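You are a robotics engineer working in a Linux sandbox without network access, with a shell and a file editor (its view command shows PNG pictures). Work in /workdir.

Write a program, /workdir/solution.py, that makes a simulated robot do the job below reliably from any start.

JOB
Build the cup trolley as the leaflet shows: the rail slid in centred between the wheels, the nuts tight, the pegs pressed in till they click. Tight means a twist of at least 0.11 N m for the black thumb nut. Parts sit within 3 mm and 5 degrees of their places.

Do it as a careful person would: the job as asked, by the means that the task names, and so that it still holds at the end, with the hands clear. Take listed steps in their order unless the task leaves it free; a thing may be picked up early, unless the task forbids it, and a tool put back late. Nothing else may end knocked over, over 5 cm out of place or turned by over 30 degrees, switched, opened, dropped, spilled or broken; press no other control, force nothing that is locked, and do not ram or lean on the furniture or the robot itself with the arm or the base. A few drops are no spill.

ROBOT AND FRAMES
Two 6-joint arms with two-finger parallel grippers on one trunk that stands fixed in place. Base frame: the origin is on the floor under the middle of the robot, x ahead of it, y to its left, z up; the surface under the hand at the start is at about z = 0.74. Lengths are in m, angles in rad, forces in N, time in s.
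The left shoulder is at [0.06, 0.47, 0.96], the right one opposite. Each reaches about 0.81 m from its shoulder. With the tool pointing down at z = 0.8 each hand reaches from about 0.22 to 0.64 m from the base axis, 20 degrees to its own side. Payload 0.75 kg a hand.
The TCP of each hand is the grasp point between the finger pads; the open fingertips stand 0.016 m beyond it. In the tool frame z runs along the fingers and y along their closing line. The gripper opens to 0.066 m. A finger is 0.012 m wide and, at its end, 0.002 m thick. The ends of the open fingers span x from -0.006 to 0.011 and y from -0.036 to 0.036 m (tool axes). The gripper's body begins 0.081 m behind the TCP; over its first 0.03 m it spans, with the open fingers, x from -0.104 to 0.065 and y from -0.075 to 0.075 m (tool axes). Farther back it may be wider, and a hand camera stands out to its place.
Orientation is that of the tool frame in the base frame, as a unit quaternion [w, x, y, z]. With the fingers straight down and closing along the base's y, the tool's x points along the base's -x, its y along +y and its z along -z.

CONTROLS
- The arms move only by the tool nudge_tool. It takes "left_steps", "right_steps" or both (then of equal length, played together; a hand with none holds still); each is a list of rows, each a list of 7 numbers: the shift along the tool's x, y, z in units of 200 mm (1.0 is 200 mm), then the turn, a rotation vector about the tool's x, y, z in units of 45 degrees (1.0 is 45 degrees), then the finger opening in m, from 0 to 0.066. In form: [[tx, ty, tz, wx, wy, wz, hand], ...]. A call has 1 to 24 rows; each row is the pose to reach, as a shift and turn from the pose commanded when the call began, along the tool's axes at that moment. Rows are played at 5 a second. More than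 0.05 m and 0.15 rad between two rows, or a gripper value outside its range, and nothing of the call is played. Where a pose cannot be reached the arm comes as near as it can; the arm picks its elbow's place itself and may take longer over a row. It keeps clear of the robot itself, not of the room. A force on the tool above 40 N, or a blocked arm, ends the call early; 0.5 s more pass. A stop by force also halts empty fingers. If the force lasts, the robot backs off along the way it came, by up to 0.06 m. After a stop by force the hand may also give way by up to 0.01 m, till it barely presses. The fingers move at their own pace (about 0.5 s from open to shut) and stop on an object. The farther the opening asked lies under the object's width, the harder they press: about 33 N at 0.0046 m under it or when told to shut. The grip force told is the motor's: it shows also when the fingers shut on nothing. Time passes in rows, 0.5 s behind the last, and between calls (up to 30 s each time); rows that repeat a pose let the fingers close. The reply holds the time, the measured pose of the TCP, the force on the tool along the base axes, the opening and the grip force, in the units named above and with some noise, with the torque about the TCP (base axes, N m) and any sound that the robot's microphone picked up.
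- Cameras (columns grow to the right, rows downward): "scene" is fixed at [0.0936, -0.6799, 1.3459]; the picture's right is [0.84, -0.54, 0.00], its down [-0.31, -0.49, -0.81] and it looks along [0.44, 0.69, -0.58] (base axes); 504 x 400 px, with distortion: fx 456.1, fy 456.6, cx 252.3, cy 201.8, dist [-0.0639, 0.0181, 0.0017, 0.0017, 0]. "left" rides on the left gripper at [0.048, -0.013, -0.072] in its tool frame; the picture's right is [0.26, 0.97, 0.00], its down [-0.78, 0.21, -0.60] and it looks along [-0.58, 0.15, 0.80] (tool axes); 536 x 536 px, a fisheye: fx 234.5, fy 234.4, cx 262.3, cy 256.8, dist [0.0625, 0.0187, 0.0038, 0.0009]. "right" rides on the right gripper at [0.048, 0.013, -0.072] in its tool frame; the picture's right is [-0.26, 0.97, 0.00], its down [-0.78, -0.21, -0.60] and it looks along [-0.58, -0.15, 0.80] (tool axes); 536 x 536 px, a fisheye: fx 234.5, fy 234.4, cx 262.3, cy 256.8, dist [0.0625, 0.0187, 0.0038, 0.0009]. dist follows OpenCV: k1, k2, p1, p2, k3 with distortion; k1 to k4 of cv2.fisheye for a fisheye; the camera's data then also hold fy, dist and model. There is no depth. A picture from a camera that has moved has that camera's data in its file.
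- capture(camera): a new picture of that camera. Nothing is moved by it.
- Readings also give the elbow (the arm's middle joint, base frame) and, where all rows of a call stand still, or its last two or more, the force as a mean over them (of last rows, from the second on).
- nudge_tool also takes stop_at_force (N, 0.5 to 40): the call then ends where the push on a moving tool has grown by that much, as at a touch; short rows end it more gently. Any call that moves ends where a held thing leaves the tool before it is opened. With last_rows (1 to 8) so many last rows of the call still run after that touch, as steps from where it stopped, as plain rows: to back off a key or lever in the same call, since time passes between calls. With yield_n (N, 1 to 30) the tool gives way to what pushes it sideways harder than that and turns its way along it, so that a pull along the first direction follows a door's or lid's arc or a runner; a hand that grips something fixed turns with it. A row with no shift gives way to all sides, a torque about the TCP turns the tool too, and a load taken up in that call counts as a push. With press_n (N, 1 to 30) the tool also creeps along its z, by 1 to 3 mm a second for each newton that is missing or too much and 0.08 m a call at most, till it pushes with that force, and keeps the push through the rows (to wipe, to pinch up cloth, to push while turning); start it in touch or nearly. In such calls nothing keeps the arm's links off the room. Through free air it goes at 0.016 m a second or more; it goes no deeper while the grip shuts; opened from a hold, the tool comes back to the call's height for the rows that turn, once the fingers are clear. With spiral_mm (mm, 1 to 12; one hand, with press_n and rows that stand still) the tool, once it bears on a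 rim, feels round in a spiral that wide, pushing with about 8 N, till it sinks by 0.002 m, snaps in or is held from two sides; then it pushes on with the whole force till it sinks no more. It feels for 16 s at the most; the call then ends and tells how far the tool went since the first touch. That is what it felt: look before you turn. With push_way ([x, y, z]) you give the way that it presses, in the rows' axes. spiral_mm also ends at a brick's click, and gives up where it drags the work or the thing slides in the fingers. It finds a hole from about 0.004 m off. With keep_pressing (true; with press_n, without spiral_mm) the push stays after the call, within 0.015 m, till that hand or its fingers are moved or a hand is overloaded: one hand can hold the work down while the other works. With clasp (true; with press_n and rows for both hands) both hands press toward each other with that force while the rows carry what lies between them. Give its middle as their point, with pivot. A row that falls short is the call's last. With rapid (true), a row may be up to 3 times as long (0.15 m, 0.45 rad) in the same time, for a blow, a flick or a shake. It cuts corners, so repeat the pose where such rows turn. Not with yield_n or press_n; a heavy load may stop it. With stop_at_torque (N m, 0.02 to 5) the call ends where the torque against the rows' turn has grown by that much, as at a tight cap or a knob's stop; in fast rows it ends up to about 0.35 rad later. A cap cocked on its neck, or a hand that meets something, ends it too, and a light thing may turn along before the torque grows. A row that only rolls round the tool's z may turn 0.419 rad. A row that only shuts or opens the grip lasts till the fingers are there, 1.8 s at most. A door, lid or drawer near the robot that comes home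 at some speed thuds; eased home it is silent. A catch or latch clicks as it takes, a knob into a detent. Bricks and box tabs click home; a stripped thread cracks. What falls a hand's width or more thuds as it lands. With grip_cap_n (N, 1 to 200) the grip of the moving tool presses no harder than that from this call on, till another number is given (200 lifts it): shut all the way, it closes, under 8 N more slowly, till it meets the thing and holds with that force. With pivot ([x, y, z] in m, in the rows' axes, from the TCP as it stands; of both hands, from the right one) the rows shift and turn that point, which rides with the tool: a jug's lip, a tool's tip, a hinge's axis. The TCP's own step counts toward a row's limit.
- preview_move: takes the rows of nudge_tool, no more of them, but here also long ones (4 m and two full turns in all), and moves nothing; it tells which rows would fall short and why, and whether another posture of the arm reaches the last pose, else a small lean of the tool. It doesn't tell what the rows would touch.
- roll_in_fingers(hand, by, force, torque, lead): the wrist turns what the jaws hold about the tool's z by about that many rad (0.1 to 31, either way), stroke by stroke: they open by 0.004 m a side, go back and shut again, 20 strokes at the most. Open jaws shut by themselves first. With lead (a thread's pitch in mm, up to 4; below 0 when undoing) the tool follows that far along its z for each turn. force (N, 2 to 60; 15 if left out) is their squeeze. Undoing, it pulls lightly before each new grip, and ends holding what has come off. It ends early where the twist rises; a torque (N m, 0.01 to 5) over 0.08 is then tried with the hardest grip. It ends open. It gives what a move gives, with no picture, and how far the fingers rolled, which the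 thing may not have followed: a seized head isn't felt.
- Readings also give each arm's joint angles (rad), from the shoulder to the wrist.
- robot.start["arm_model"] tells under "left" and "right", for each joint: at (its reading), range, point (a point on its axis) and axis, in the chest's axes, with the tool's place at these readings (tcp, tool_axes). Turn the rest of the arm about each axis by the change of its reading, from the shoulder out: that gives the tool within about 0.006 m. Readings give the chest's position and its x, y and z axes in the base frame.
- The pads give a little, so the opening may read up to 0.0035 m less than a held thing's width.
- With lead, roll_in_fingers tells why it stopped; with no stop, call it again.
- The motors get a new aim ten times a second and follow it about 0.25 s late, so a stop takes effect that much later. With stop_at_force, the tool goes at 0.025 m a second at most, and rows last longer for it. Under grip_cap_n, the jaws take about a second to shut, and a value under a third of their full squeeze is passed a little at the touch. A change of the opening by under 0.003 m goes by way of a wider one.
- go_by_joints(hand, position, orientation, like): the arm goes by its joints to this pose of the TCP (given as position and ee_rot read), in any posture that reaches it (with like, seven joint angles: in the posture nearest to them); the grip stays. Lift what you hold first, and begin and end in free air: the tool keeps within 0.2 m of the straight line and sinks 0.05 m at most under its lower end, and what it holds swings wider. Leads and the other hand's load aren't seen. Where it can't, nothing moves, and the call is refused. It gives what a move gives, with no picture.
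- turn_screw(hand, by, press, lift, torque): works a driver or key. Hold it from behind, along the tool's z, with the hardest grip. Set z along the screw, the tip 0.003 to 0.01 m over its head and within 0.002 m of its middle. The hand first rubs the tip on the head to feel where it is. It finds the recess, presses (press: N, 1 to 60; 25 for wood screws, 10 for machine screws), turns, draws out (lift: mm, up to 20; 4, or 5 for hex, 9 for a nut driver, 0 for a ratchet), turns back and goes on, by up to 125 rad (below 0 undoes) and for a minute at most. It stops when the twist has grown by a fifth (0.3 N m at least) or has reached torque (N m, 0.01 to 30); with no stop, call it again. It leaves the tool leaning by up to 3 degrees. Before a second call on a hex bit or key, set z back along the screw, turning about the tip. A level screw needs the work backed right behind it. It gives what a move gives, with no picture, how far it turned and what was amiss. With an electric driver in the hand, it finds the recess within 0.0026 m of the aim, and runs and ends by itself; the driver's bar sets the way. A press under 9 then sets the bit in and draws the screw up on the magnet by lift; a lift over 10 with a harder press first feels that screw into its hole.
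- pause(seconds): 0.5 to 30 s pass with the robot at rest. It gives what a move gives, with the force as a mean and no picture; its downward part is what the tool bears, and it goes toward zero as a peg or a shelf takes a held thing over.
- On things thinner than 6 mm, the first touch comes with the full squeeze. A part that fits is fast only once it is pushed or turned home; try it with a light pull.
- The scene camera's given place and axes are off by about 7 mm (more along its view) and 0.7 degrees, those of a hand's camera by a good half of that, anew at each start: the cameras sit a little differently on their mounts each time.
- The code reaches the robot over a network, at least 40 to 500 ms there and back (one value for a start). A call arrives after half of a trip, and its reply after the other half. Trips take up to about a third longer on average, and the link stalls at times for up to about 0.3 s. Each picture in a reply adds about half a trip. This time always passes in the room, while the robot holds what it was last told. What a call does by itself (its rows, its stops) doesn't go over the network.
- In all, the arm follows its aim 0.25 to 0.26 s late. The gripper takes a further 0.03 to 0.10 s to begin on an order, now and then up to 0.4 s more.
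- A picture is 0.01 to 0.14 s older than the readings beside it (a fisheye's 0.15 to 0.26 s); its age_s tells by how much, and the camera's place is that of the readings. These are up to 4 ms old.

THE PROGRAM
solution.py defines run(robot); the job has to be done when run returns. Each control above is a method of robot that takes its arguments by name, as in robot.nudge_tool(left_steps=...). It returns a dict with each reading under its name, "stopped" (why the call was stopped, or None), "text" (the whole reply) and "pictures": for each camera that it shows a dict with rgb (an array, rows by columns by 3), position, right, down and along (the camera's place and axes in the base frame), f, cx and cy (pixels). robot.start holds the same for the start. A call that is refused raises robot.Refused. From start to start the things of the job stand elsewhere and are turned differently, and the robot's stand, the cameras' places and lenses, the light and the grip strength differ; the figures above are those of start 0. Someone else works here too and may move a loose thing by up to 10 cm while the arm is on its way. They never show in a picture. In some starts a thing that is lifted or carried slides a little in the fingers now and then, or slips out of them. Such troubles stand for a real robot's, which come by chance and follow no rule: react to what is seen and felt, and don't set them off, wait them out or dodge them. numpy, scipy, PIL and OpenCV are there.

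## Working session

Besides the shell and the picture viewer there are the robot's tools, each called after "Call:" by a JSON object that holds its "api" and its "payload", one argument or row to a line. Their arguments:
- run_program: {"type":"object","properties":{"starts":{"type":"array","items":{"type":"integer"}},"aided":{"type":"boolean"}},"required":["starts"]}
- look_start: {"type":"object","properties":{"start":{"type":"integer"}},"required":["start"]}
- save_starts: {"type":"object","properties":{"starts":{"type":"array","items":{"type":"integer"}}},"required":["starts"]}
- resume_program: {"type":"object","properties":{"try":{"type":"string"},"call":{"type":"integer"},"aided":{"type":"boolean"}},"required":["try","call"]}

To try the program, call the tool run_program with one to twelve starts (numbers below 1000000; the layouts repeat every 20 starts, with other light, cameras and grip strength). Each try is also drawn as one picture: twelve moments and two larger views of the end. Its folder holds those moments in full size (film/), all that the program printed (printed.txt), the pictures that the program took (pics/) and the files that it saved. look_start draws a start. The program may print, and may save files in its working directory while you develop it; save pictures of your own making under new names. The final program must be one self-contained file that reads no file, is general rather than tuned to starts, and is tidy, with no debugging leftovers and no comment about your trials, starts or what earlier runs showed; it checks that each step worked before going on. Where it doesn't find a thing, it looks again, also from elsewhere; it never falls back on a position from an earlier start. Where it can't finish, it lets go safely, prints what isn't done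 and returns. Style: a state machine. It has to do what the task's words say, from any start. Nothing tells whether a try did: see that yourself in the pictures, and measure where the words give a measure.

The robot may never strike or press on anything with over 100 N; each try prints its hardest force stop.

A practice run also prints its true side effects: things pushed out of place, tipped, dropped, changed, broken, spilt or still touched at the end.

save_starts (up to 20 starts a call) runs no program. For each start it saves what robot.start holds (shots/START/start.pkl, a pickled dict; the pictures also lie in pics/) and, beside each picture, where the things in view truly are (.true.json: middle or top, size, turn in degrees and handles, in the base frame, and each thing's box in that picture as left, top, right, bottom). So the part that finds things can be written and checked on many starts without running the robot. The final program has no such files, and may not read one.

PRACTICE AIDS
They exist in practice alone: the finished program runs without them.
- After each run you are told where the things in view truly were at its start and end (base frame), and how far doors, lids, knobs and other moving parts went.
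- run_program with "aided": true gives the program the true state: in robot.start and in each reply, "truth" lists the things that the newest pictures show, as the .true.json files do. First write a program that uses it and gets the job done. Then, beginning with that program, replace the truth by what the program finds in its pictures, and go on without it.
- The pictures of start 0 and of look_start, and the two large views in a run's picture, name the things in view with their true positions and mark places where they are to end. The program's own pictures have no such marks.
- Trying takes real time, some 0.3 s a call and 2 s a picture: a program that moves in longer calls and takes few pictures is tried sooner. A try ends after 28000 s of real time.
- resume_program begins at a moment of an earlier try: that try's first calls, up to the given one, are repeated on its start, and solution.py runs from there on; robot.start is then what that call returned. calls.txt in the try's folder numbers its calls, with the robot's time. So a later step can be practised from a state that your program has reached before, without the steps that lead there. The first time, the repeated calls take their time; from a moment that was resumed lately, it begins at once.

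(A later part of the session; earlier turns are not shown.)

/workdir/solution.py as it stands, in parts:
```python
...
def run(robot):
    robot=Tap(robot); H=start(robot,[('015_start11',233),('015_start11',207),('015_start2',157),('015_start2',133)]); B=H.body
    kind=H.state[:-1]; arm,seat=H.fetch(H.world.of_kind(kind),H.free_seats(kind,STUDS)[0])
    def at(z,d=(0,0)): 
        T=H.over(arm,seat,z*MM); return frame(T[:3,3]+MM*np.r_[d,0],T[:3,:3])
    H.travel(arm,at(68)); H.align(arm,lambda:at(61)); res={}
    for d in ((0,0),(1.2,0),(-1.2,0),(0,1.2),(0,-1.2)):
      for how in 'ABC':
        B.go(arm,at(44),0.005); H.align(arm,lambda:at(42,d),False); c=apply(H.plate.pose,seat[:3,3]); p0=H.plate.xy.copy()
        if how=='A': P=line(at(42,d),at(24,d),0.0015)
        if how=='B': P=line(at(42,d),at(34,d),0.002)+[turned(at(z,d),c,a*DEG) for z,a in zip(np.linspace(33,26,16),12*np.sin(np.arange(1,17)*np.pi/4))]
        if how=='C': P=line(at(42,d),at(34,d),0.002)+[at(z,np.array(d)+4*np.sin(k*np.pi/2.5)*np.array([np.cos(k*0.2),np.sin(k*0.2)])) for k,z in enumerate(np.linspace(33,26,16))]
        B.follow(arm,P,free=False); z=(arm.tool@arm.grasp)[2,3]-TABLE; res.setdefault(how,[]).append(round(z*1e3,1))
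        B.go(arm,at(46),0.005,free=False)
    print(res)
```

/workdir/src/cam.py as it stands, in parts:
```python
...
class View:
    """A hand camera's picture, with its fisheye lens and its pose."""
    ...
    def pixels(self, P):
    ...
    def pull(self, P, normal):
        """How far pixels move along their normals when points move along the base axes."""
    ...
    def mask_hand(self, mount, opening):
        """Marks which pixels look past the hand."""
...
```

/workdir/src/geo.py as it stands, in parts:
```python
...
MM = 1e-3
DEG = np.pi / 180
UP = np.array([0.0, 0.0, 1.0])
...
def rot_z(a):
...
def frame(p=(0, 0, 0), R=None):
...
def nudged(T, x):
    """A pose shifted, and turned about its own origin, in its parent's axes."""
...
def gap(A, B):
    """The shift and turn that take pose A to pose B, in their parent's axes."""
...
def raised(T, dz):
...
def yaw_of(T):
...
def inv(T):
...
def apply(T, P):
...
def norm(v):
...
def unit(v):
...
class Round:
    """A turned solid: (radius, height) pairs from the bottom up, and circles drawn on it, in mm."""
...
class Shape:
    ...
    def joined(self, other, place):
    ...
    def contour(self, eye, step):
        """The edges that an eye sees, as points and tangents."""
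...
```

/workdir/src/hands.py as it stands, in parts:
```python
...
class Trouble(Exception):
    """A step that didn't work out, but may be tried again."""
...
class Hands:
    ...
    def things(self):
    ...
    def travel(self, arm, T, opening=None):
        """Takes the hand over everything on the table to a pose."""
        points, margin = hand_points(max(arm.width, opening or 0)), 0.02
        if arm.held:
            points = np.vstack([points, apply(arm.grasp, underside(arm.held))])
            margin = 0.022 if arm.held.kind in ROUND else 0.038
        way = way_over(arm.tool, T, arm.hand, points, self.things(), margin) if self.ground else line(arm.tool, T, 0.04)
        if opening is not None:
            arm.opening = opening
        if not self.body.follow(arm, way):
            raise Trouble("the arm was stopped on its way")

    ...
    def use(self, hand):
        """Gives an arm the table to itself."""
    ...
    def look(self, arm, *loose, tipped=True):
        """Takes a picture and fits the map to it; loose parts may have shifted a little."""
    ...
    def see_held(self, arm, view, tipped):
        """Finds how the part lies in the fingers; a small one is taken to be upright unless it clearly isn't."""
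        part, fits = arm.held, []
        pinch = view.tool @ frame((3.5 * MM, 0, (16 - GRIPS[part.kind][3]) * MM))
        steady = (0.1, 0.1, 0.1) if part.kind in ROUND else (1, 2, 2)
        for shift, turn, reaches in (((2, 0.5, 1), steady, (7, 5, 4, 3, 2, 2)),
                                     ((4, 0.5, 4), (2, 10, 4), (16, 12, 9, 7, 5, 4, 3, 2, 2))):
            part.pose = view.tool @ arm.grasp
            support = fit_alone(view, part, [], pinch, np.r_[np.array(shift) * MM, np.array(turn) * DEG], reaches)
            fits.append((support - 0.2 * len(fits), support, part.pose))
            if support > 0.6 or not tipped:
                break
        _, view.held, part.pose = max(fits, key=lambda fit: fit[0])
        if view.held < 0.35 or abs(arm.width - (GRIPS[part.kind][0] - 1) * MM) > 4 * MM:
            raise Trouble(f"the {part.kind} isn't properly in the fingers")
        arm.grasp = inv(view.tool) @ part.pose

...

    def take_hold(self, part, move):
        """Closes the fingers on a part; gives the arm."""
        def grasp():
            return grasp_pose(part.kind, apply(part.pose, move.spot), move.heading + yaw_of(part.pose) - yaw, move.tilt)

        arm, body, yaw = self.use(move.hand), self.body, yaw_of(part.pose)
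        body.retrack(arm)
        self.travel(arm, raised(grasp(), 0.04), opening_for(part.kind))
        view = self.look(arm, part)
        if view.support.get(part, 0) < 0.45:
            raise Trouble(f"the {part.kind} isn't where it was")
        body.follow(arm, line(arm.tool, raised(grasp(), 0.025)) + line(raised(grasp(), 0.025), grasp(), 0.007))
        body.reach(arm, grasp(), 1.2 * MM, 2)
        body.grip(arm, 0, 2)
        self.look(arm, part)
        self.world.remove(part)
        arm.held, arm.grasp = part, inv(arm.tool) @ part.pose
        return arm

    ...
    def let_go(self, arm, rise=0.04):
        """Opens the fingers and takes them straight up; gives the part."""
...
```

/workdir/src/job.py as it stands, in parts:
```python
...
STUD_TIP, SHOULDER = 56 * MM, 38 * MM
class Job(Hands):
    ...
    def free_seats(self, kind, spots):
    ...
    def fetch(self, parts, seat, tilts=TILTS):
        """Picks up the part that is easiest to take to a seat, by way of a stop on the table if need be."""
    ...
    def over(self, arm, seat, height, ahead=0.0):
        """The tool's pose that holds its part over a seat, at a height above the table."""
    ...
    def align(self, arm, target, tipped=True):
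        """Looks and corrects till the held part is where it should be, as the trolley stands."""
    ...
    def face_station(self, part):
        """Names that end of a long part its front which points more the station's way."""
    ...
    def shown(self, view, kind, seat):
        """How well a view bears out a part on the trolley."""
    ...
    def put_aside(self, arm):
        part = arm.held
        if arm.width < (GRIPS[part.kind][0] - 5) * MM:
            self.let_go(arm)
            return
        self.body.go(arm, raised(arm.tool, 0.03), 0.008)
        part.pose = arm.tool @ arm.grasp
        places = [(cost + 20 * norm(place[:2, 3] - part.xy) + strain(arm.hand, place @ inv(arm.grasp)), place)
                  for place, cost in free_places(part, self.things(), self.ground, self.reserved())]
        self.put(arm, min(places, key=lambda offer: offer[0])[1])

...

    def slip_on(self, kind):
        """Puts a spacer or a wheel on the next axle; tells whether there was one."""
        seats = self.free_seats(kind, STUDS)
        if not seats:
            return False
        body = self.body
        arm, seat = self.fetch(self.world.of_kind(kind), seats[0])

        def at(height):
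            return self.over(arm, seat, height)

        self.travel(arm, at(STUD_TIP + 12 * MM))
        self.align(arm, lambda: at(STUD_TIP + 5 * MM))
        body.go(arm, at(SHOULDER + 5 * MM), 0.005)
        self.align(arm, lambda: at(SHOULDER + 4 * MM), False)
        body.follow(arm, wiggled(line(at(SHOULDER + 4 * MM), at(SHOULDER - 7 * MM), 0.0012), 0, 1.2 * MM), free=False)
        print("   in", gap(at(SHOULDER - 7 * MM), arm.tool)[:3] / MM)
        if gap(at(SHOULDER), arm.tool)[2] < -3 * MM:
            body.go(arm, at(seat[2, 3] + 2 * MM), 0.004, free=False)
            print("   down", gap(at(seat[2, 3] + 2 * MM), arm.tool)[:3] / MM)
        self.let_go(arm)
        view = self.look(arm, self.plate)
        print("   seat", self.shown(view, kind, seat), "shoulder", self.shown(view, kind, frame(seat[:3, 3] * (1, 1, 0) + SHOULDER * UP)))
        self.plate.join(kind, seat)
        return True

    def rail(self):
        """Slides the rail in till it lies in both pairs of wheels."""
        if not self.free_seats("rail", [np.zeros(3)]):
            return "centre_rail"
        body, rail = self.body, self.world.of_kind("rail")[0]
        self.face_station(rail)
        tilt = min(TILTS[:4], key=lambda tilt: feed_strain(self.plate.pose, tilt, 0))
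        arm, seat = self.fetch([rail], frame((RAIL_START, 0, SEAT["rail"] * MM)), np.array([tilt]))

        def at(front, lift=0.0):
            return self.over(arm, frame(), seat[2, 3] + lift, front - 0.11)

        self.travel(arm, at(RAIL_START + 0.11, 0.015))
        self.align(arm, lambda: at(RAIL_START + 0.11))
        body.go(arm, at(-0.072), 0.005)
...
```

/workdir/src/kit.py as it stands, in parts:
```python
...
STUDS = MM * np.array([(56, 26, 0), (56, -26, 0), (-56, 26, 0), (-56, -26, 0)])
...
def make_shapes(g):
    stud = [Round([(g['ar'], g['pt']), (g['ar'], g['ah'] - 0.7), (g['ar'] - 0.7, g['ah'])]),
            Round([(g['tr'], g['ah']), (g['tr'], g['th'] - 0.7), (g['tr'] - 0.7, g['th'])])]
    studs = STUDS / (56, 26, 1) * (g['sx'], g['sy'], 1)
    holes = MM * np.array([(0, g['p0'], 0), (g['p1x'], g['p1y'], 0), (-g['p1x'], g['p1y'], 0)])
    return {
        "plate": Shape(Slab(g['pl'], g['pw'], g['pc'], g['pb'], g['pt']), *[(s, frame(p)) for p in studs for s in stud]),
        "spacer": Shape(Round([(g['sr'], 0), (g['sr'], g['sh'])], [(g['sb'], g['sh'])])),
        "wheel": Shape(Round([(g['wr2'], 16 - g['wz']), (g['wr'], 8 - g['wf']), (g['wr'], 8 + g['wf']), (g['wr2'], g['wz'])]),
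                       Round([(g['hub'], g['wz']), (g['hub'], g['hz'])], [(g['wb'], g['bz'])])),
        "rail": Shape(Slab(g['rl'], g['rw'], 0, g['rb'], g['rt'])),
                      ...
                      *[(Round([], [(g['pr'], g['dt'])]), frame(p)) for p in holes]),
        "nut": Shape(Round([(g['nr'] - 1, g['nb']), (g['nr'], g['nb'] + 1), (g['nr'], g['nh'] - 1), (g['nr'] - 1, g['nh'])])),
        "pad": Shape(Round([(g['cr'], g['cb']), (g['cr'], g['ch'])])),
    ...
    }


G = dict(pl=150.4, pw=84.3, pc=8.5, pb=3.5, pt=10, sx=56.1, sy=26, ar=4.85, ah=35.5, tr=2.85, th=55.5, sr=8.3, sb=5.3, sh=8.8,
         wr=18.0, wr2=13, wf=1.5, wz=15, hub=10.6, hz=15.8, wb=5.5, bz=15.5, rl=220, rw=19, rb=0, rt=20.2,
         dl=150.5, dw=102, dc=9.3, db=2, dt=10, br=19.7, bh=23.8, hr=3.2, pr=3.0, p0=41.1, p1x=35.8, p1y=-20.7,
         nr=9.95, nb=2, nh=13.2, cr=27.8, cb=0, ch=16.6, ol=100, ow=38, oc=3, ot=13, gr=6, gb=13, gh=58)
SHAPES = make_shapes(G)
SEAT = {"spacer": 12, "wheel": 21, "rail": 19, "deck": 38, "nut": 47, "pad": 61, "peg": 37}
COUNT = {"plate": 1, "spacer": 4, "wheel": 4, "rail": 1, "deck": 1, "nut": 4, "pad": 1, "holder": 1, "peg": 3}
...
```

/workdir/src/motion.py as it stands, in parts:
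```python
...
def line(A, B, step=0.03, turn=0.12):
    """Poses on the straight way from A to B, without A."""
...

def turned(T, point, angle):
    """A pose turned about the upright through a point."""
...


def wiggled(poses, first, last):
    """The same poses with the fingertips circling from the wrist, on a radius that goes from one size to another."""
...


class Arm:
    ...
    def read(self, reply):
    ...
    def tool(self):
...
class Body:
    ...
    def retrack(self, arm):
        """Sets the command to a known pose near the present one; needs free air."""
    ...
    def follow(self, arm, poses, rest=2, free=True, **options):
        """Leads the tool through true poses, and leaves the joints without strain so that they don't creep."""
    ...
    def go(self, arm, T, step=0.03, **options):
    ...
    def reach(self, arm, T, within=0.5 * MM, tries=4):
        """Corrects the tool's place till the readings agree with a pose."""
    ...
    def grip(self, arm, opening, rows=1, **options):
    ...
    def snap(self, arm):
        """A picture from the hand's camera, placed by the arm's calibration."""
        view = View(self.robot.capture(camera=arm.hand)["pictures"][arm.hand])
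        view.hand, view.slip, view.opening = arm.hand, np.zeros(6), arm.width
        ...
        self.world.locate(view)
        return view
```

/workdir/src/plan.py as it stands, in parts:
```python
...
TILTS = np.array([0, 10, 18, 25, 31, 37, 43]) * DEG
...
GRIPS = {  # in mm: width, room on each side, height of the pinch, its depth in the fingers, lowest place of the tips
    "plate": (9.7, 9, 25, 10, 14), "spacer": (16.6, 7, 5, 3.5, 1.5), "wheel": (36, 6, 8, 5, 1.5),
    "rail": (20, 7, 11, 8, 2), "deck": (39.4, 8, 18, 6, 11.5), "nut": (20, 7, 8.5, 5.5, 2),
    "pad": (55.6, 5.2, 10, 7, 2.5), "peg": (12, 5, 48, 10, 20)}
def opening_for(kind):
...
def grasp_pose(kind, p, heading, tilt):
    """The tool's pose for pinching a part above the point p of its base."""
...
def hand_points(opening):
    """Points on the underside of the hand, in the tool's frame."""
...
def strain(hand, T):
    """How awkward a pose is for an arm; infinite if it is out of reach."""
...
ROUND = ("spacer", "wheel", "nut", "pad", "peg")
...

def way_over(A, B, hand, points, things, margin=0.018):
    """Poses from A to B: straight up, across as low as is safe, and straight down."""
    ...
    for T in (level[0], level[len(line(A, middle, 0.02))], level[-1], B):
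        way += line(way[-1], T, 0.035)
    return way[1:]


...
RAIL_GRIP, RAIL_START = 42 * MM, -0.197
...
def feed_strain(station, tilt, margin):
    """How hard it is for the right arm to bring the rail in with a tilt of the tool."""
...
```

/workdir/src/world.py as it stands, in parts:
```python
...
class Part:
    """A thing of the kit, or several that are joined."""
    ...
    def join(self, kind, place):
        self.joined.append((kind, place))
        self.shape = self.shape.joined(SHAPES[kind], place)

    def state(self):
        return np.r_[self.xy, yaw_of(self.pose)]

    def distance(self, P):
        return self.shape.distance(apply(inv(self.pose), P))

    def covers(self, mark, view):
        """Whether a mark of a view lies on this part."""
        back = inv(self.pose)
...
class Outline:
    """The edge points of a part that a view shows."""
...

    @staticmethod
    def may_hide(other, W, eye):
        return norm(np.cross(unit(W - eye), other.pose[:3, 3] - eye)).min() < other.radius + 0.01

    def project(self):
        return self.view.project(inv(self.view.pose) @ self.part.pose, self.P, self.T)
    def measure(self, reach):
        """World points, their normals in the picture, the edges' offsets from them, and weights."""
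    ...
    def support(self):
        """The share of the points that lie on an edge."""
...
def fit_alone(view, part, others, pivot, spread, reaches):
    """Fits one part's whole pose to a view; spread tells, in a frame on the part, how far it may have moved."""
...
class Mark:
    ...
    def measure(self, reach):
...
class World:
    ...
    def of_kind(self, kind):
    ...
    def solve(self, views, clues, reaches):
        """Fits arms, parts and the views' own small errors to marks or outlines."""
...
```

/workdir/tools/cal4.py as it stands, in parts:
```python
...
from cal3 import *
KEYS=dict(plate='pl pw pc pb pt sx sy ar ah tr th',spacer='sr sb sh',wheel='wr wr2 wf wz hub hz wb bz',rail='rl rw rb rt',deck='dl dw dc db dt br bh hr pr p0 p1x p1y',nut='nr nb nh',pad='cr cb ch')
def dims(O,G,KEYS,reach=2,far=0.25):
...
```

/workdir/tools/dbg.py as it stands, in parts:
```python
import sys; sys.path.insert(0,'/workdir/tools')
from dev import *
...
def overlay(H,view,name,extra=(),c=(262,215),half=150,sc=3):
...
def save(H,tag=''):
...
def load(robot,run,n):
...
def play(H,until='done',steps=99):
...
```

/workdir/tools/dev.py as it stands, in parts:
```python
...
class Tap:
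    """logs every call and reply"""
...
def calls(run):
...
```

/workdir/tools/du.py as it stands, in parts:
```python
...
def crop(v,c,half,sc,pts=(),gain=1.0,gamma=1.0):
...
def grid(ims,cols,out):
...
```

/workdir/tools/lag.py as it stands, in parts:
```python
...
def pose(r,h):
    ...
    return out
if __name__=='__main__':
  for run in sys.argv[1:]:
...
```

```bash
cd /workdir; cat > tools/cal6.py <<'E'
import sys; sys.path.insert(0,'/workdir/tools')
from dbg import *
import kit
def looks(run):
    C=calls(run); out=[]
    with open(f'/workdir/runs/{run}/looks.pkl','rb') as f:
        while True:
            try: L=pickle.load(f)
            except EOFError: return out
            L['pic']=C[L['n']][2]['pictures'][L['hand']]; L['pic']=dict(L['pic'],rgb=np.asarray(L['pic']['rgb'],np.uint8)); L['run']=run; out.append(L)
def mkview(L):
    v=View(L['pic']); v.mask_hand(L['mount'],L['opening']); v.pose=L.setdefault('pose',L['tool']@L['mount']); v.tool=v.pose@inv(L['mount']); return v
def shape(S,kind,joined):
    s=S[kind]
    for k,p in joined: s=s.joined(S[k],p)
    return s
def mkparts(L,S):
    if 'P' not in L: L['P']=[[k,p,j,False] for k,p,j in L['parts'] if norm(p[:3,3]-L['tool'][:3,3])<0.19]+([[*L['held'],[],True]] if L['held'] else [])
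    out=[]
    for k,p,j,h in L['P']: q=Part(k,p); q.shape=shape(S,k,j); q.joined=j; q.held=h; out.append(q)
    return out
def calibrate(LL,G,KEYS,SD,rounds=4,reach=2):
    keys=[k for kk in KEYS.values() for k in kk.split()]; G0=dict(G); n=len(keys)
    for it in range(rounds):
        S=make_shapes(G); S2={k:make_shapes(dict(G,**{k:G[k]+0.1})) for k in keys}
        H=np.diag([SD.get(k,0.7)**-2 for k in keys]); b=-H@np.array([G[k]-G0[k] for k in keys]); sups={}
        for L in LL:
            v=mkview(L); parts=mkparts(L,S); eye=v.pose[:3,3]
            for inner in range(3):
                OO=[o for o in (Outline(v,p,parts) for p in parts) if len(o.P)>=8 and o.support()>0.5]
                m=6+3*len(OO); A=np.zeros((m+n,m+n)); c=np.zeros(m+n)
                pv=np.array([1.5*MM]*3+[0.3*DEG]*3)**-2.; A[:6,:6]=np.diag(pv); c[:6]=-pv*gap(L['tool'],v.tool)
                for i,o in enumerate(OO):
                    W,N,off,w=o.measure(reach); g=v.pull(W,N); J=np.zeros((len(W),m+n)); J[:,:6]=-np.c_[g,np.cross(W-v.tool[:3,3],g)]; s=slice(6+3*i,9+3*i)
                    J[:,s]=g if o.part.held else np.c_[g[:,:2],np.cross(W-o.part.pose[:3,3],g)[:,2]]; A[s,s]+=np.diag(np.array([2*MM,2*MM,2*MM if o.part.held else 0.02])**-2.)
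                    if inner==2:
                        kinds={o.part.kind}|{k for k,_ in o.part.joined}; px=v.pixels(W); seen=inv(v.pose)@o.part.pose; d=norm(o.part.pose[:3,3]-eye); sups.setdefault(o.part.kind+'*'*o.part.held,[]).append(o.support())
                        for kind in kinds&set(KEYS):
                            for k in KEYS[kind].split():
                                p2,n2=v.project(seen,*shape(S2[k],o.part.kind,o.part.joined).contour(inv(seen)[:3,3],1.0*d/234))
                                dd,ii=cKDTree(np.c_[p2,2*n2]).query(np.c_[px,2*N]); J[:,m+keys.index(k)]=np.where(dd<1,np.sum((p2[ii]-px)*unit(n2[ii]+N),1)/0.1,0)
                    A+=J.T@(w[:,None]*J); c+=J.T@(w*off)
                x=np.linalg.solve(A[:m,:m],c[:m]); v.tool=nudged(v.tool,x[:6]); L['pose']=v.pose=v.tool@L['mount']
                for o,st in zip(OO,x[6:].reshape(-1,3)): o.part.pose=nudged(o.part.pose,np.r_[st,0,0,0] if o.part.held else np.r_[st[:2],0,0,0,st[2]])
            for e,p in zip(L['P'],parts): e[1]=p.pose
            K=A[m:,:m]@np.linalg.inv(A[:m,:m]); H+=0.3*(A[m:,m:]-K@A[:m,m:]); b+=0.3*(c[m:]-K@c[:m])
        x=np.linalg.solve(H,b)
        for k,d in zip(keys,x): G[k]+=float(np.clip(1.4*d,-0.7,0.7))
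        print(it,' '.join(f'{k}={G[k]:.2f}' for k in keys)); print('  ',{k:round(float(np.mean(s)),2) for k,s in sups.items()},'dz',np.mean([gap(L['tool']@L['mount'],L['pose'])[2] for L in LL])/MM,flush=True)
if __name__=='__main__':
    LL=[L for r in ('014_start2','014_start11','015_start2','015_start11') for L in looks(r) if not(L['held'] and L['held'][0]=='rail')][::2]; print(len(LL))
    KEYS=dict(plate='pl pw pc pb pt sx sy ar ah tr th',spacer='sr sb sh s0 sz',wheel='wr wr2 wf wz hub hz wb bz',nut='nr nb nh')
    calibrate(LL,dict(G),KEYS,dict(sx=0.01,sy=0.01,pl=0.2,pw=0.2,sr=0.2,wr=0.2))
E
python - <<'E'
s=open('src/kit.py').read()
s=s.replace("Round([(g['sr'], 0), (g['sr'], g['sh'])], [(g['sb'], g['sh'])])","Round([(g['sr'], g['s0']), (g['sr'], g['sh'])], [(g['sb'], g['sz'])])").replace("sh=8.8,","sh=8.8, s0=0, sz=8.8,").replace("sx=56.1","sx=56")
open('src/kit.py','w').write(s)
E
time python tools/cal6.py
```

```text
78
0 pl=150.22 pw=84.12 pc=8.56 pb=3.85 pt=10.57 sx=56.01 sy=25.99 ar=4.90 ah=35.82 tr=2.87 th=55.36 sr=8.31 sb=5.31 sh=8.62 s0=-0.17 sz=8.45 wr=17.96 wr2=12.98 wf=1.61 wz=14.96 hub=10.62 hz=15.85 wb=5.48 bz=15.48 nr=9.80 nb=2.12 nh=13.38
   {'nut': 0.97, 'holder': 0.85, 'peg': 0.94, 'pad': 0.85, 'spacer': 0.77, 'plate': 0.79, 'wheel': 0.7, 'spacer*': 0.81, 'rail': 0.87, 'wheel*': 0.74} dz -0.06842191564674872
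1 pl=150.16 pw=84.10 pc=8.59 pb=4.02 pt=10.78 sx=56.01 sy=25.99 ar=4.93 ah=36.12 tr=2.89 th=55.37 sr=8.32 sb=5.28 sh=8.49 s0=-0.33 sz=8.20 wr=17.96 wr2=12.96 wf=1.64 wz=14.94 hub=10.65 hz=15.87 wb=5.49 bz=15.49 nr=9.81 nb=2.19 nh=13.42
   {'nut': 0.97, 'holder': 0.83, 'peg': 0.96, 'pad': 0.86, 'spacer': 0.78, 'plate': 0.81, 'wheel': 0.7, 'spacer*': 0.81, 'rail': 0.89, 'wheel*': 0.75} dz -0.09477020826219568
2 pl=150.15 pw=84.09 pc=8.62 pb=4.10 pt=10.84 sx=56.01 sy=25.99 ar=4.94 ah=36.31 tr=2.90 th=55.39 sr=8.34 sb=4.70 sh=8.46 s0=-0.31 sz=8.43 wr=17.96 wr2=12.97 wf=1.65 wz=14.92 hub=10.67 hz=15.89 wb=5.50 bz=15.50 nr=9.82 nb=2.17 nh=13.39
   {'nut': 0.97, 'holder': 0.83, 'peg': 0.96, 'pad': 0.86, 'spacer': 0.77, 'plate': 0.83, 'wheel': 0.71, 'spacer*': 0.91, 'rail': 0.89, 'wheel*': 0.76} dz -0.03867631001988116
3 pl=150.14 pw=84.09 pc=8.61 pb=4.09 pt=10.84 sx=56.01 sy=25.99 ar=4.94 ah=36.40 tr=2.90 th=55.35 sr=8.35 sb=4.99 sh=8.41 s0=-0.33 sz=8.18 wr=17.96 wr2=12.98 wf=1.66 wz=14.90 hub=10.68 hz=15.91 wb=5.51 bz=15.51 nr=9.82 nb=2.14 nh=13.37
   {'nut': 0.98, 'holder': 0.83, 'peg': 0.96, 'pad': 0.86, 'spacer': 0.67, 'plate': 0.83, 'wheel': 0.71, 'spacer*': 0.7, 'rail': 0.89, 'wheel*': 0.76} dz -0.008223785253747576
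real	1m7.467s
user	1m18.293s
sys	0m0.658s
```

```bash
cd /workdir; cat > tools/z1.py <<'E'
from cal6 import *
ims=[]
for run,ns in (('015_start2',(165,192,222,299)),('015_start11',(168,241)),('014_start11',(41,))):
    for L in looks(run):
        if L['n'] in ns:
            v=mkview(L); k,p=L['held']; px=v.pixels(p[:3,3]+0.006*UP); half=32 if k=='spacer' else 58
            ims.append(crop(v,px,half,190/half,[Outline(v,Part(k,p),spacing=5).project()[0]],gamma=0.8))
L=[L for L in looks('015_start2') if L['n']==192][0]; v=mkview(L); pl=[p for p in mkparts(L,SHAPES) if p.kind=='plate'][0]
P=apply(pl.pose,STUDS+0.04*UP); P=P[np.argmin(norm(P-L['held'][1][:3,3]))]; ims.append(crop(v,v.pixels(P),32,190/32,[Outline(v,pl,spacing=4).project()[0]],gamma=0.8))
grid(ims,4,'/workdir/v/a.png')
E
cd tools; python z1.py
```

```text
(no output)
```

View /workdir/v/a.png

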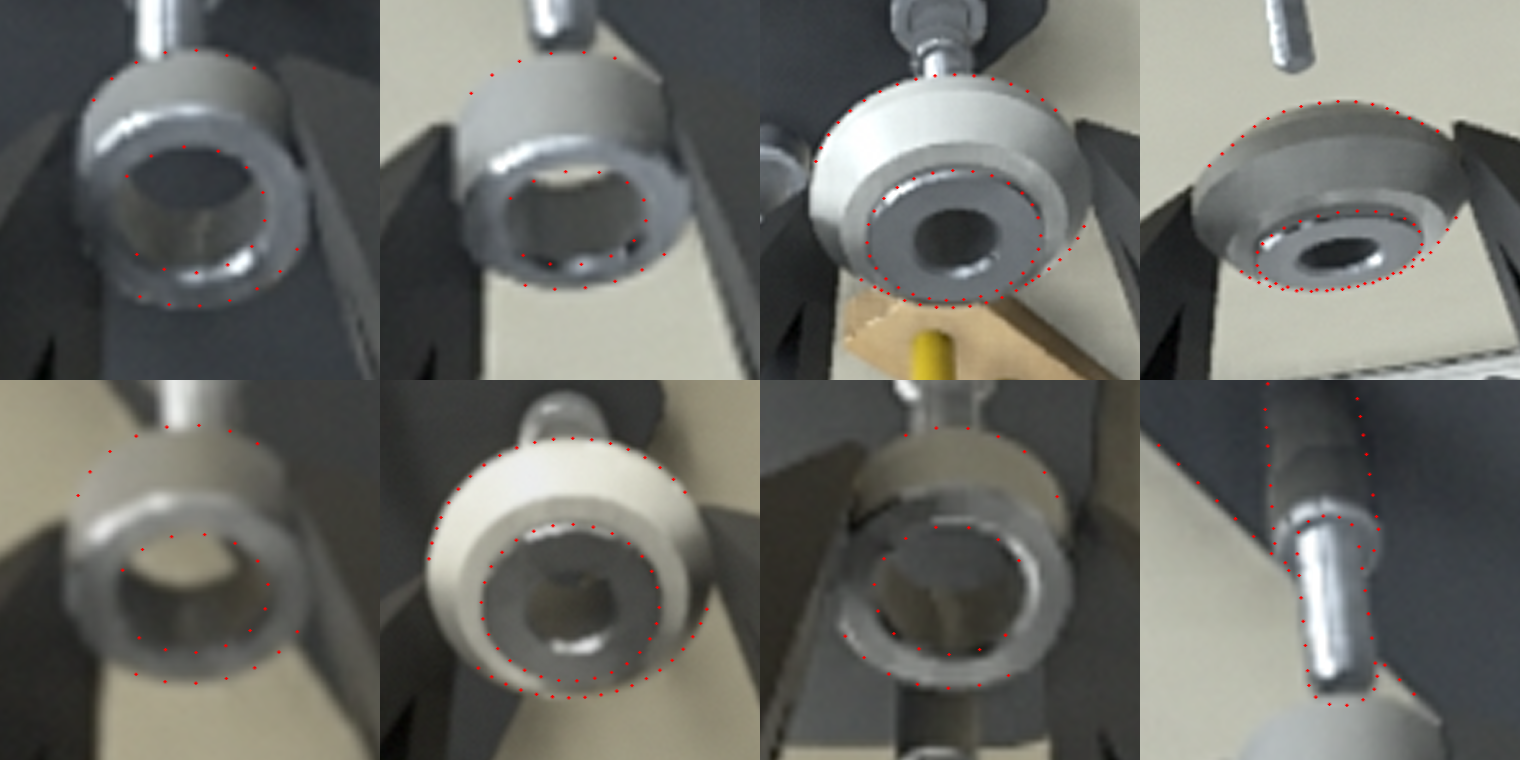

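```bash
cd /workdir; python - <<'E'
s=open('src/kit.py').read()
s=s.replace("[(g['sb'], g['sz'])]","[(g['sb'], g['sh'])]").replace("[(g['wb'], g['bz'])]","[(g['wb'], g['hz'])]")
s=s.replace("(g['ar'], g['ah'] - 0.7), (g['ar'] - 0.7, g['ah'])","(g['ar'], g['ah'] - 0.7), (g['ar'] - 0.7, g['ah'])").replace("(g['tr'], g['th'] - 0.7), (g['tr'] - 0.7, g['th'])","(g['tr'], g['th'] - g['tc']), (g['tr'] - g['tc'], g['th'])")
s=s.replace("(g['nr'] - 1, g['nh'])]))","(g['nr'] - 1, g['nh'])], [(g['nw'], g['nh'])]))")
i=s.index('G = dict('); j=s.index('SHAPES =')
s=s[:i]+'''G = dict(pl=150.14, pw=84.09, pc=8.6, pb=4.1, pt=10.85, sx=56, sy=26, ar=4.94, ah=36.5, tr=2.9, th=55.5, tc=0.8, sr=8.35, sb=5.3, sh=8.6, s0=0,
         wr=17.96, wr2=13, wf=1.65, wz=14.9, hub=10.68, hz=15.9, wb=5.4, rl=220, rw=19, rb=0, rt=20.2,
         dl=150.5, dw=102, dc=9.3, db=2, dt=10, br=19.7, bh=23.8, hr=3.2, pr=3.0, p0=41.1, p1x=35.8, p1y=-20.7,
         nr=9.82, nb=2.1, nh=13.4, nw=3.2, cr=27.8, cb=0, ch=16.6, ol=100, ow=38, oc=3, ot=13, gr=6, gb=13, gh=58)
'''+s[j:]
open('src/kit.py','w').write(s)
s=open('tools/cal6.py').read()
s=s.replace("tr th',spacer='sr sb sh s0 sz',wheel='wr wr2 wf wz hub hz wb bz',nut='nr nb nh')","tr th tc',spacer='sr sb sh s0',wheel='wr wr2 wf wz hub hz wb',nut='nr nb nh nw',rail='rl rw rb rt',pad='cr cb ch',holder='ol ow oc ot',peg='gr gb gh')").replace("[::2]; print","[1::2]; print")
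open('tools/cal6.py','w').write(s)
E
time python tools/cal6.py
```

```text
78
0 pl=150.04 pw=84.02 pc=8.54 pb=4.10 pt=11.07 sx=56.01 sy=25.99 ar=4.93 ah=36.76 tr=2.92 th=55.59 tc=0.76 sr=8.40 sb=5.31 sh=8.44 s0=-0.04 wr=17.97 wr2=13.06 wf=1.66 wz=14.86 hub=10.71 hz=15.83 wb=5.44 nr=9.85 nb=2.39 nh=13.51 nw=3.20 rl=219.94 rw=18.96 rb=-0.07 rt=20.25 cr=27.78 cb=-0.01 ch=16.68 ol=99.39 ow=38.09 oc=3.44 ot=13.56 gr=5.98 gb=13.02 gh=58.70
   {'nut': 0.94, 'peg': 0.95, 'spacer': 0.78, 'wheel': 0.75, 'plate': 0.82, 'holder': 0.86, 'spacer*': 0.81, 'rail': 0.96, 'pad': 0.83, 'wheel*': 0.74} dz 0.09286646862707645
1 pl=150.04 pw=84.02 pc=8.56 pb=4.19 pt=11.14 sx=56.00 sy=25.99 ar=4.93 ah=36.86 tr=2.93 th=55.68 tc=0.83 sr=8.42 sb=5.31 sh=8.36 s0=-0.02 wr=17.98 wr2=13.16 wf=1.67 wz=14.78 hub=10.74 hz=15.79 wb=5.44 nr=9.85 nb=2.39 nh=13.49 nw=3.20 rl=219.86 rw=18.95 rb=-0.16 rt=20.18 cr=27.79 cb=-0.04 ch=16.66 ol=99.13 ow=38.09 oc=3.43 ot=14.00 gr=6.00 gb=12.97 gh=58.81
   {'nut': 0.94, 'holder': 0.86, 'peg': 0.97, 'spacer': 0.78, 'wheel': 0.75, 'plate': 0.83, 'spacer*': 0.81, 'rail': 0.97, 'pad': 0.84, 'wheel*': 0.74} dz 0.201638491723485
2 pl=150.05 pw=84.03 pc=8.56 pb=4.23 pt=11.17 sx=56.01 sy=25.99 ar=4.94 ah=36.91 tr=2.93 th=55.72 tc=0.84 sr=8.44 sb=5.30 sh=8.32 s0=0.00 wr=17.98 wr2=13.29 wf=1.68 wz=14.66 hub=10.78 hz=15.76 wb=5.44 nr=9.87 nb=2.32 nh=13.41 nw=3.19 rl=219.83 rw=18.94 rb=-0.19 rt=20.16 cr=27.80 cb=-0.02 ch=16.65 ol=98.92 ow=38.13 oc=3.41 ot=14.37 gr=6.01 gb=12.96 gh=58.75
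   {'nut': 0.94, 'peg': 0.97, 'spacer': 0.78, 'wheel': 0.75, 'plate': 0.83, 'holder': 0.92, 'spacer*': 0.81, 'rail': 0.97, 'pad': 0.84, 'wheel*': 0.75} dz 0.25670125558137535
3 pl=150.05 pw=84.04 pc=8.56 pb=4.26 pt=11.18 sx=56.01 sy=25.99 ar=4.94 ah=36.93 tr=2.93 th=55.73 tc=0.84 sr=8.45 sb=5.30 sh=8.30 s0=0.02 wr=17.99 wr2=13.48 wf=1.68 wz=14.49 hub=10.81 hz=15.73 wb=5.43 nr=9.87 nb=2.27 nh=13.38 nw=3.18 rl=219.83 rw=18.93 rb=-0.18 rt=20.16 cr=27.81 cb=-0.01 ch=16.63 ol=98.92 ow=38.17 oc=3.49 ot=14.56 gr=6.02 gb=12.96 gh=58.68
   {'nut': 0.94, 'peg': 0.97, 'spacer': 0.78, 'wheel': 0.76, 'plate': 0.83, 'holder': 0.94, 'spacer*': 0.81, 'rail': 0.97, 'pad': 0.84, 'wheel*': 0.75} dz 0.29886467949843454
real	1m16.945s
user	1m48.357s
sys	0m0.413s
```

```bash
cd /workdir; python - <<'E'
s=open('src/kit.py').read()
i=s.index('G = dict('); j=s.index('SHAPES =')
s=s[:i]+'''G = dict(pl=150.05, pw=84.04, pc=8.56, pb=4.25, pt=11.2, sx=56, sy=26, ar=4.94, ah=37, tr=2.93, th=55.75, tc=0.85, sr=8.45, sb=5.3, sh=8.3, s0=0,
         wr=18, wr2=13.3, wf=1.7, wz=14.65, hub=10.8, hz=15.75, wb=5.43, rl=219.9, rw=18.95, rb=0, rt=20.15,
         dl=150.5, dw=102, dc=9.3, db=2, dt=10, br=19.7, bh=23.8, hr=3.2, pr=3.0, p0=41.1, p1x=35.8, p1y=-20.7,
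         nr=9.87, nb=2.3, nh=13.4, nw=3.2, cr=27.8, cb=0, ch=16.65, ol=99, ow=38.1, oc=3.5, ot=14.5, gr=6, gb=14.5, gh=58.7)
'''+s[j:]
s=s.replace('"rail": 19','"rail": 19')
open('src/kit.py','w').write(s)

s=open('src/world.py').read()
s=s.replace('''        self.shape = self.shape.joined(SHAPES[kind], place)
''','''        self.shape = self.shape.joined(SHAPES[kind], place)

    def part_with(self, kind):
        """Takes the joined parts of a kind off again; gives their places."""
        joined, self.joined, self.shape = self.joined, [], SHAPES[self.kind]
        for other, place in joined:
            if other != kind:
                self.join(other, place)
        return [place for other, place in joined if other == kind]
''')
open('src/world.py','w').write(s)

s=open('src/hands.py').read()
s=s.replace('''        steady = (0.1, 0.1, 0.1) if part.kind in ROUND else (1, 2, 2)
''','''        steady, slipped = {"rail": ((0.02, 2, 0.7), (0.02, 10, 3)), "deck": ((1, 2, 2), (2, 10, 6))}.get(
            part.kind, ((0.1, 0.1, 0.1), (2, 10, 0.1)))
''').replace("((4, 0.5, 4), (2, 10, 4), (16","((4, 0.5, 4), slipped, (16")
s=s.replace("self.body.go(arm, raised(arm.tool, 0.03), 0.008)\n        return arm","self.body.go(arm, raised(arm.tool, 0.03 if part.kind in ROUND else 0.045), 0.008)\n        return arm")
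s=s.replace('''        points, margin = hand_points(max(arm.width, opening or 0)), 0.02
''','''        points, margin, step = hand_points(max(arm.width, opening or 0)), 0.02, 0.035
''').replace('''            margin = 0.022 if arm.held.kind in ROUND else 0.038
''','''            margin, step = (0.022, 0.03) if arm.held.kind in ROUND else (0.035, 0.02)
''').replace("self.things(), margin) if","self.things(), margin, step) if")
open('src/hands.py','w').write(s)
s=open('src/plan.py').read()
s=s.replace("things, margin=0.018):","things, margin, step):").replace("way += line(way[-1], T, 0.035)","way += line(way[-1], T, step, 3.5 * step)")
open('src/plan.py','w').write(s)

s=open('src/job.py').read()
i=s.index('    def slip_on(')
s=s[:i]+'''    def slip_on(self, kind):
        """Puts a spacer or a wheel on the next axle; tells whether there was one."""
        seats = self.free_seats(kind, STUDS)
        if not seats:
            return False
        body = self.body
        arm, seat = self.fetch(self.world.of_kind(kind), seats[0])
        part, grasp = arm.held, arm.grasp

        def at(height):
            return self.over(arm, seat, height)

        self.travel(arm, at(STUD_TIP + 12 * MM))
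        self.align(arm, lambda: at(STUD_TIP + 5 * MM))
        for attempt in range(4):
            if arm.held:
                body.go(arm, at(SHOULDER + 5 * MM), 0.005)
                self.align(arm, lambda: at(SHOULDER + 4 * MM), False)
                axle = apply(self.plate.pose, seat[:3, 3])
                body.follow(arm, twisted(line(at(SHOULDER + 4 * MM), at(SHOULDER - 10 * MM), 0.9 * MM), axle, 12 * DEG), free=False)
                print("   in", gap(at(SHOULDER - 10 * MM), arm.tool)[:3] / MM)
                if gap(at(SHOULDER), arm.tool)[2] < -5 * MM:
                    body.go(arm, at(seat[2, 3] + 2 * MM), 0.004, free=False)
                    print("   down", gap(at(seat[2, 3] + 2 * MM), arm.tool)[:3] / MM)
                    self.look(arm, self.plate, tipped=False)
                    print("   bias", (arm.tool[:3, :3].T @ gap(at(seat[2, 3] + 2 * MM), arm.tool)[:3]) / MM, gap(at(seat[2, 3] + 2 * MM), arm.tool)[:3] / MM)
                self.let_go(arm)
            view = self.look(arm, self.plate)
            support, height = max((self.shown(view, kind, raised(seat, z)), seat[2, 3] + z)
                                  for z in np.arange(0, SHOULDER + MM - seat[2, 3], MM))
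            print("   seat", support, height / MM)
            if support > 0.35 and height < seat[2, 3] + 2.5 * MM:
                self.plate.join(kind, seat)
                return True
            arm.grasp = grasp
            body.go(arm, at(height if support > 0.5 else SHOULDER), 0.007)
            body.grip(arm, 0, 2)
            if self.holds(arm, kind):
                arm.held = part
            else:
                body.grip(arm, opening_for(kind), 2)
                body.go(arm, at(STUD_TIP + 8 * MM), 0.012)
        raise Trouble(f"the {kind} isn't on its seat")

    def rail(self):
        """Slides the rail in till it lies in both pairs of wheels."""
        if not self.free_seats("rail", [np.zeros(3)]):
            return "centre_rail"
        body, rail, plate = self.body, self.world.of_kind("rail")[0], self.plate
        self.face_station(rail)
        tilt = min(TILTS[:4], key=lambda tilt: feed_strain(plate.pose, tilt, 0))
        arm, seat = self.fetch([rail], frame((RAIL_START, 0, SEAT["rail"] * MM)), np.array([tilt]))

        def at(front, lift=0.0):
            return self.over(arm, frame(), seat[2, 3] + lift, front - 0.11)

        self.travel(arm, at(RAIL_START + 0.11, 0.015))
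        self.align(arm, lambda: at(RAIL_START + 0.11))
        for wheels in (-0.056, 0.056):
            for lift in MM * np.array([0, 1.5, -1.5, 3, -3]):
                body.go(arm, at(wheels - 0.015, lift), 0.006, free=wheels < 0)
                self.align(arm, lambda: at(wheels - 0.014, lift))
                before = plate.pose
                body.go(arm, at(wheels + 0.013, lift), 0.002, free=False)
                self.look(arm, plate)
                print("   pair", gap(before, plate.pose)[:2] / MM, gap(at(wheels + 0.013), arm.tool) / MM)
                if apply(inv(plate.pose), apply(rail.pose, (0.11, 0, 0)))[0] > wheels + 3 * MM:
                    break
            else:
                body.go(arm, at(RAIL_START + 0.11), 0.006, free=False)
                raise Trouble("the rail doesn't go between the wheels")
        seat = frame((apply(inv(plate.pose), rail.pose[:3, 3])[0], 0, seat[2, 3]))
        self.let_go(arm)
        plate.join("rail", seat)
        return "centre_rail"

    def rail_offset(self, view):
        """How far the rail lies from the middle, by its ends in a view."""
        plate = self.plate
        seat = plate.part_with("rail")[0]
        rail = Part("rail", plate.pose @ seat)
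        support = fit_alone(view, rail, [plate], plate.pose, (10 * MM, 0.3 * MM, 0.3 * MM, 1e-4, 1e-4, 1e-4), (12, 8, 5, 3, 2, 2))
        offset = apply(inv(plate.pose), rail.pose[:3, 3])[0]
        plate.join("rail", frame((offset, 0, seat[2, 3])))
        print("   rail", support, offset / MM)
        return offset

    def centre_rail(self):
        """Takes the rail by its end and moves it to the middle."""
        body, plate, arm = self.body, self.plate, self.use("right")
        tilt = min(TILTS[:4], key=lambda tilt: feed_strain(plate.pose, tilt, 0))

        def at(offset):
            return grasp_pose("rail", apply(plate.pose, (offset - 0.098, 0, SEAT["rail"] * MM)), yaw_of(plate.pose), tilt)

        body.retrack(arm)
        self.travel(arm, raised(at(dict(plate.joined)["rail"][0, 3]), 0.035), opening_for("rail"))
        for _ in range(5):
            offset = self.rail_offset(self.look(arm, plate))
            if abs(offset) < 1.2 * MM:
                return "deck"
            body.go(arm, at(offset), 0.007)
            body.reach(arm, at(offset), 0.7 * MM, 2)
            body.grip(arm, 0, 2)
            start = arm.tool
            body.go(arm, nudged(start, np.r_[-offset * plate.pose[:3, 0], 0, 0, 0]), 0.004, free=False)
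            offset += gap(start, arm.tool)[:3] @ plate.pose[:3, 0]
            plate.join("rail", frame((offset, 0, plate.part_with("rail")[0][2, 3])))
            body.grip(arm, opening_for("rail"), 2)
            body.go(arm, raised(arm.tool, 0.035), 0.01)
        raise Trouble("the rail doesn't stay in the middle")
'''
open('src/job.py','w').write(s)
s=open('src/motion.py').read()
i=s.index('def turned('); j=s.index('def wiggled(')
s=s[:i]+'''def twisted(poses, point, angle):
    """The same poses, turned to and fro about the upright through a point."""
    swings = angle * np.sin(np.linspace(0, np.pi * max(1, round(len(poses) / 4)), len(poses) + 1)[1:])
    return [frame(point) @ frame(R=rot_z(swing)) @ frame(-point) @ T for T, swing in zip(poses, swings)]


'''+s[j:]
open('src/motion.py','w').write(s)
s=open('src/hands.py').read()
s=s.replace("if view.held < 0.35 or abs(arm.width - (GRIPS[part.kind][0] - 1) * MM) > 4 * MM:","if view.held < 0.3 or not self.holds(arm, part.kind):")
s=s.replace('''    def take_hold(''','''    @staticmethod
    def holds(arm, kind):
        return abs(arm.width - (GRIPS[kind][0] - 1) * MM) < 4 * MM

    def take_hold(''')
open('src/hands.py','w').write(s)
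E
cat > solution.py <<'E'
import sys; sys.path.insert(0,'/workdir/tools')
from dbg import *
def run(robot):
    robot=Tap(robot); H=start(robot,[('015_start2',349)]); B=H.body; plate=H.plate
    play(H,'deck',2)
    arm,seat=H.fetch(H.world.of_kind('deck'),frame(SEAT['deck']*MM*UP))
    def at(z,d=(0,0)): 
        T=H.over(arm,seat,z*MM); return frame(T[:3,3]+MM*np.r_[d,0],T[:3,:3])
    H.look(arm)
    x=at(0)[:2,0]; y=at(0)[:2,1]; print('axes',x,y,inv(plate.pose)[:3,:3]@at(0)[:3,0])
    for d in (-70*x,70*x,70*y,-70*y):
        print(strain('left',at(68,d)))
        if np.isfinite(strain('left',at(68,d))): H.travel(arm,at(68,d)); v=H.look(arm,plate); overlay(H,v,f'd{robot.n}',c=(268,268),half=268,sc=1)
    H.travel(arm,at(66)); B.reach(arm,at(61)); v=H.look(arm); overlay(H,v,f'd{robot.n}',c=(268,268),half=268,sc=1); save(H,'deckover')
E
```

```text
(no output)
```

Call:
{"api": "resume_program", "payload": {
  "try": "015_start2",
  "call": 349,
  "aided": true
}}

```text
start 2: the program ran to its end; ended at 752 s after 50 calls; force stops 2, the hardest at 40 N; side effects: cc deck is still touched; picture: runs/017_start2/film.png
truly, at the start (base frame, m): black axle plate middle [0.512, -0.041, 0.768], turned -88.0 degrees; aluminium spacer middle [0.412, -0.061, 0.744], turned -152.0 degrees; white rail wheel middle [0.608, -0.068, 0.748], turned -85.0 degrees; aluminium spacer middle [0.519, -0.298, 0.744], turned 60.0 degrees; white rail wheel middle [0.623, -0.129, 0.748], turned -69.0 degrees; aluminium spacer middle [0.386, -0.1, 0.744], turned -79.0 degrees; white rail wheel middle [0.535, -0.229, 0.748], turned -57.0 degrees; aluminium spacer middle [0.662, -0.301, 0.744], turned 94.0 degrees; white rail wheel middle [0.61, -0.224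, 0.748], turned -67.0 degrees; slotted aluminium rail middle [0.365, -0.273, 0.75], turned -60.0 degrees; blue trolley deck middle [0.564, 0.225, 0.752], turned 64.0 degrees; cork cup pad middle [0.364, 0.303, 0.748], turned -83.0 degrees; black thumb nut middle [0.432, 0.249, 0.747], turned -102.0 degrees; black thumb nut middle [0.375, 0.096, 0.747], turned -66.0 degrees; black thumb nut middle [0.449, 0.163, 0.747], turned -71.0 degrees; black thumb nut middle [0.452, 0.07, 0.747], turned -70.0 degrees
truly, at the end (base frame, m): black axle plate middle [0.328, 0.022, 0.768], turned -90.0 degrees; white rail wheel middle [0.348, -0.011, 0.76], turned -112.0 degrees; aluminium spacer middle [0.382, -0.026, 0.749], turned 122.0 degrees; white rail wheel middle [0.383, 0.0, 0.757], turned -75.0 degrees; white rail wheel middle [0.299, 0.12, 0.748], turned 59.0 degrees; aluminium spacer middle [0.388, -0.035, 0.744], turned 148.0 degrees; slotted aluminium rail middle [0.322, 0.033, 0.762], turned -92.0 degrees; blue trolley deck middle [0.321, 0.03, 0.812], turned 88.0 degrees; cork cup pad middle [0.364, 0.303, 0.748], turned -83.0 degrees; black thumb nut middle [0.432, 0.249, 0.747], turned -102.0 degrees; black thumb nut middle [0.302, 0.24, 0.747], turned -66.0 degrees; black thumb nut middle [0.449, 0.163, 0.747], turned -71.0 degrees; black thumb nut middle [0.452, 0.07, 0.747], turned -70.0 degrees; yellow cup peg middle [0.378, 0.222, 0.774], turned -94.0 degrees; yellow cup peg middle [0.376, 0.19, 0.774], turned -94.0 degrees; yellow cup peg middle [0.374, 0.158, 0.774], turned -94.0 degrees
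resume (5.899999999999977, '015_start2', 349)
 L351 r plate 0.50 [-1.4  6.9 -0.3]
   rail 0.812802980659156 -44.77744625845588
 L359 r plate 0.50 [ 0.4  0.7 -0.3]
   rail 0.734595300739606 -1.3719534737914527
 L366 r plate 0.53 [ 0.3 -2.7  0.1]
   rail 0.8750965784181374 -1.3196477651272742
 L374 r plate 0.53 [-0.4  0.  -0.3]
   rail 0.8261689551709815 -0.8773477461899228
== 374 deck t 701
  T plate[328,22,28]y-90t0 spacer[353,79,16]y-139t0 wheel[348,-11,20]y-112t0 wheel[383,0,17]y-75t3 rail[322,33,22]y-92t0
 take deck [561.3 223.1] left cost 0.3 tilt 0 head 326
 L377 l deck 0.86 [-1.5 -0.8 -0.1]
 L382 l deck 0.80 [-0.2 -0.3  0.1]
 L384 l held 0.85 [ 0.2 -0.3 -0.3 -0.  -0.1  0. ] w39.0 T plate[328,22,28]y-90t0 rail[322,33,22]y-92t0 deck[562,225,48]y64t1
axes [-0.8  0.6] [0.6 0.8] [ 0.6  0.8 -0. ]
1.1139722949853204
 L387 l plate 0.00 [12.4 -6.2 -0.1] held 0.88 [-0.1  0.   0.  -0.   0.1  0. ] w39.0 T plate[328,22,28]y-90t0 rail[322,33,22]y-92t0 deck[378,-10,82]y87t0
0.05193962159438864
 L389 l plate 0.50 [ 4.2  4.  -9.6] held 0.88 [ 0.   0.2  0.1  0.2 -0.1  0.3] w39.0 T plate[328,22,28]y-90t0 rail[322,33,22]y-92t0 deck[278,65,79]y88t0
0.002399785464479035
 L391 l plate 0.00 [-9.5  2.5 11. ] held 0.84 [-0.1 -0.2  0.  -0.2  0.3 -0.4] w39.0 T plate[328,22,28]y-90t0 rail[322,33,22]y-92t0 deck[378,84,80]y78t1
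0.07213732032671767
 L393 l plate 0.42 [-7.  -0.9 -1.7] held 0.87 [ 0.1  0.1 -0.   0.1 -0.3  0.4] w39.0 T plate[328,22,28]y-90t0 rail[322,33,22]y-92t0 deck[287,-24,78]y89t1
 L399 l held 0.87 [ 0.  -0.1 -0.  -0.1  0.1 -0.2] w39.0 T plate[328,22,28]y-90t0 rail[322,33,22]y-92t0 deck[321,30,72]y88t0
== 399 deckover t 752
```

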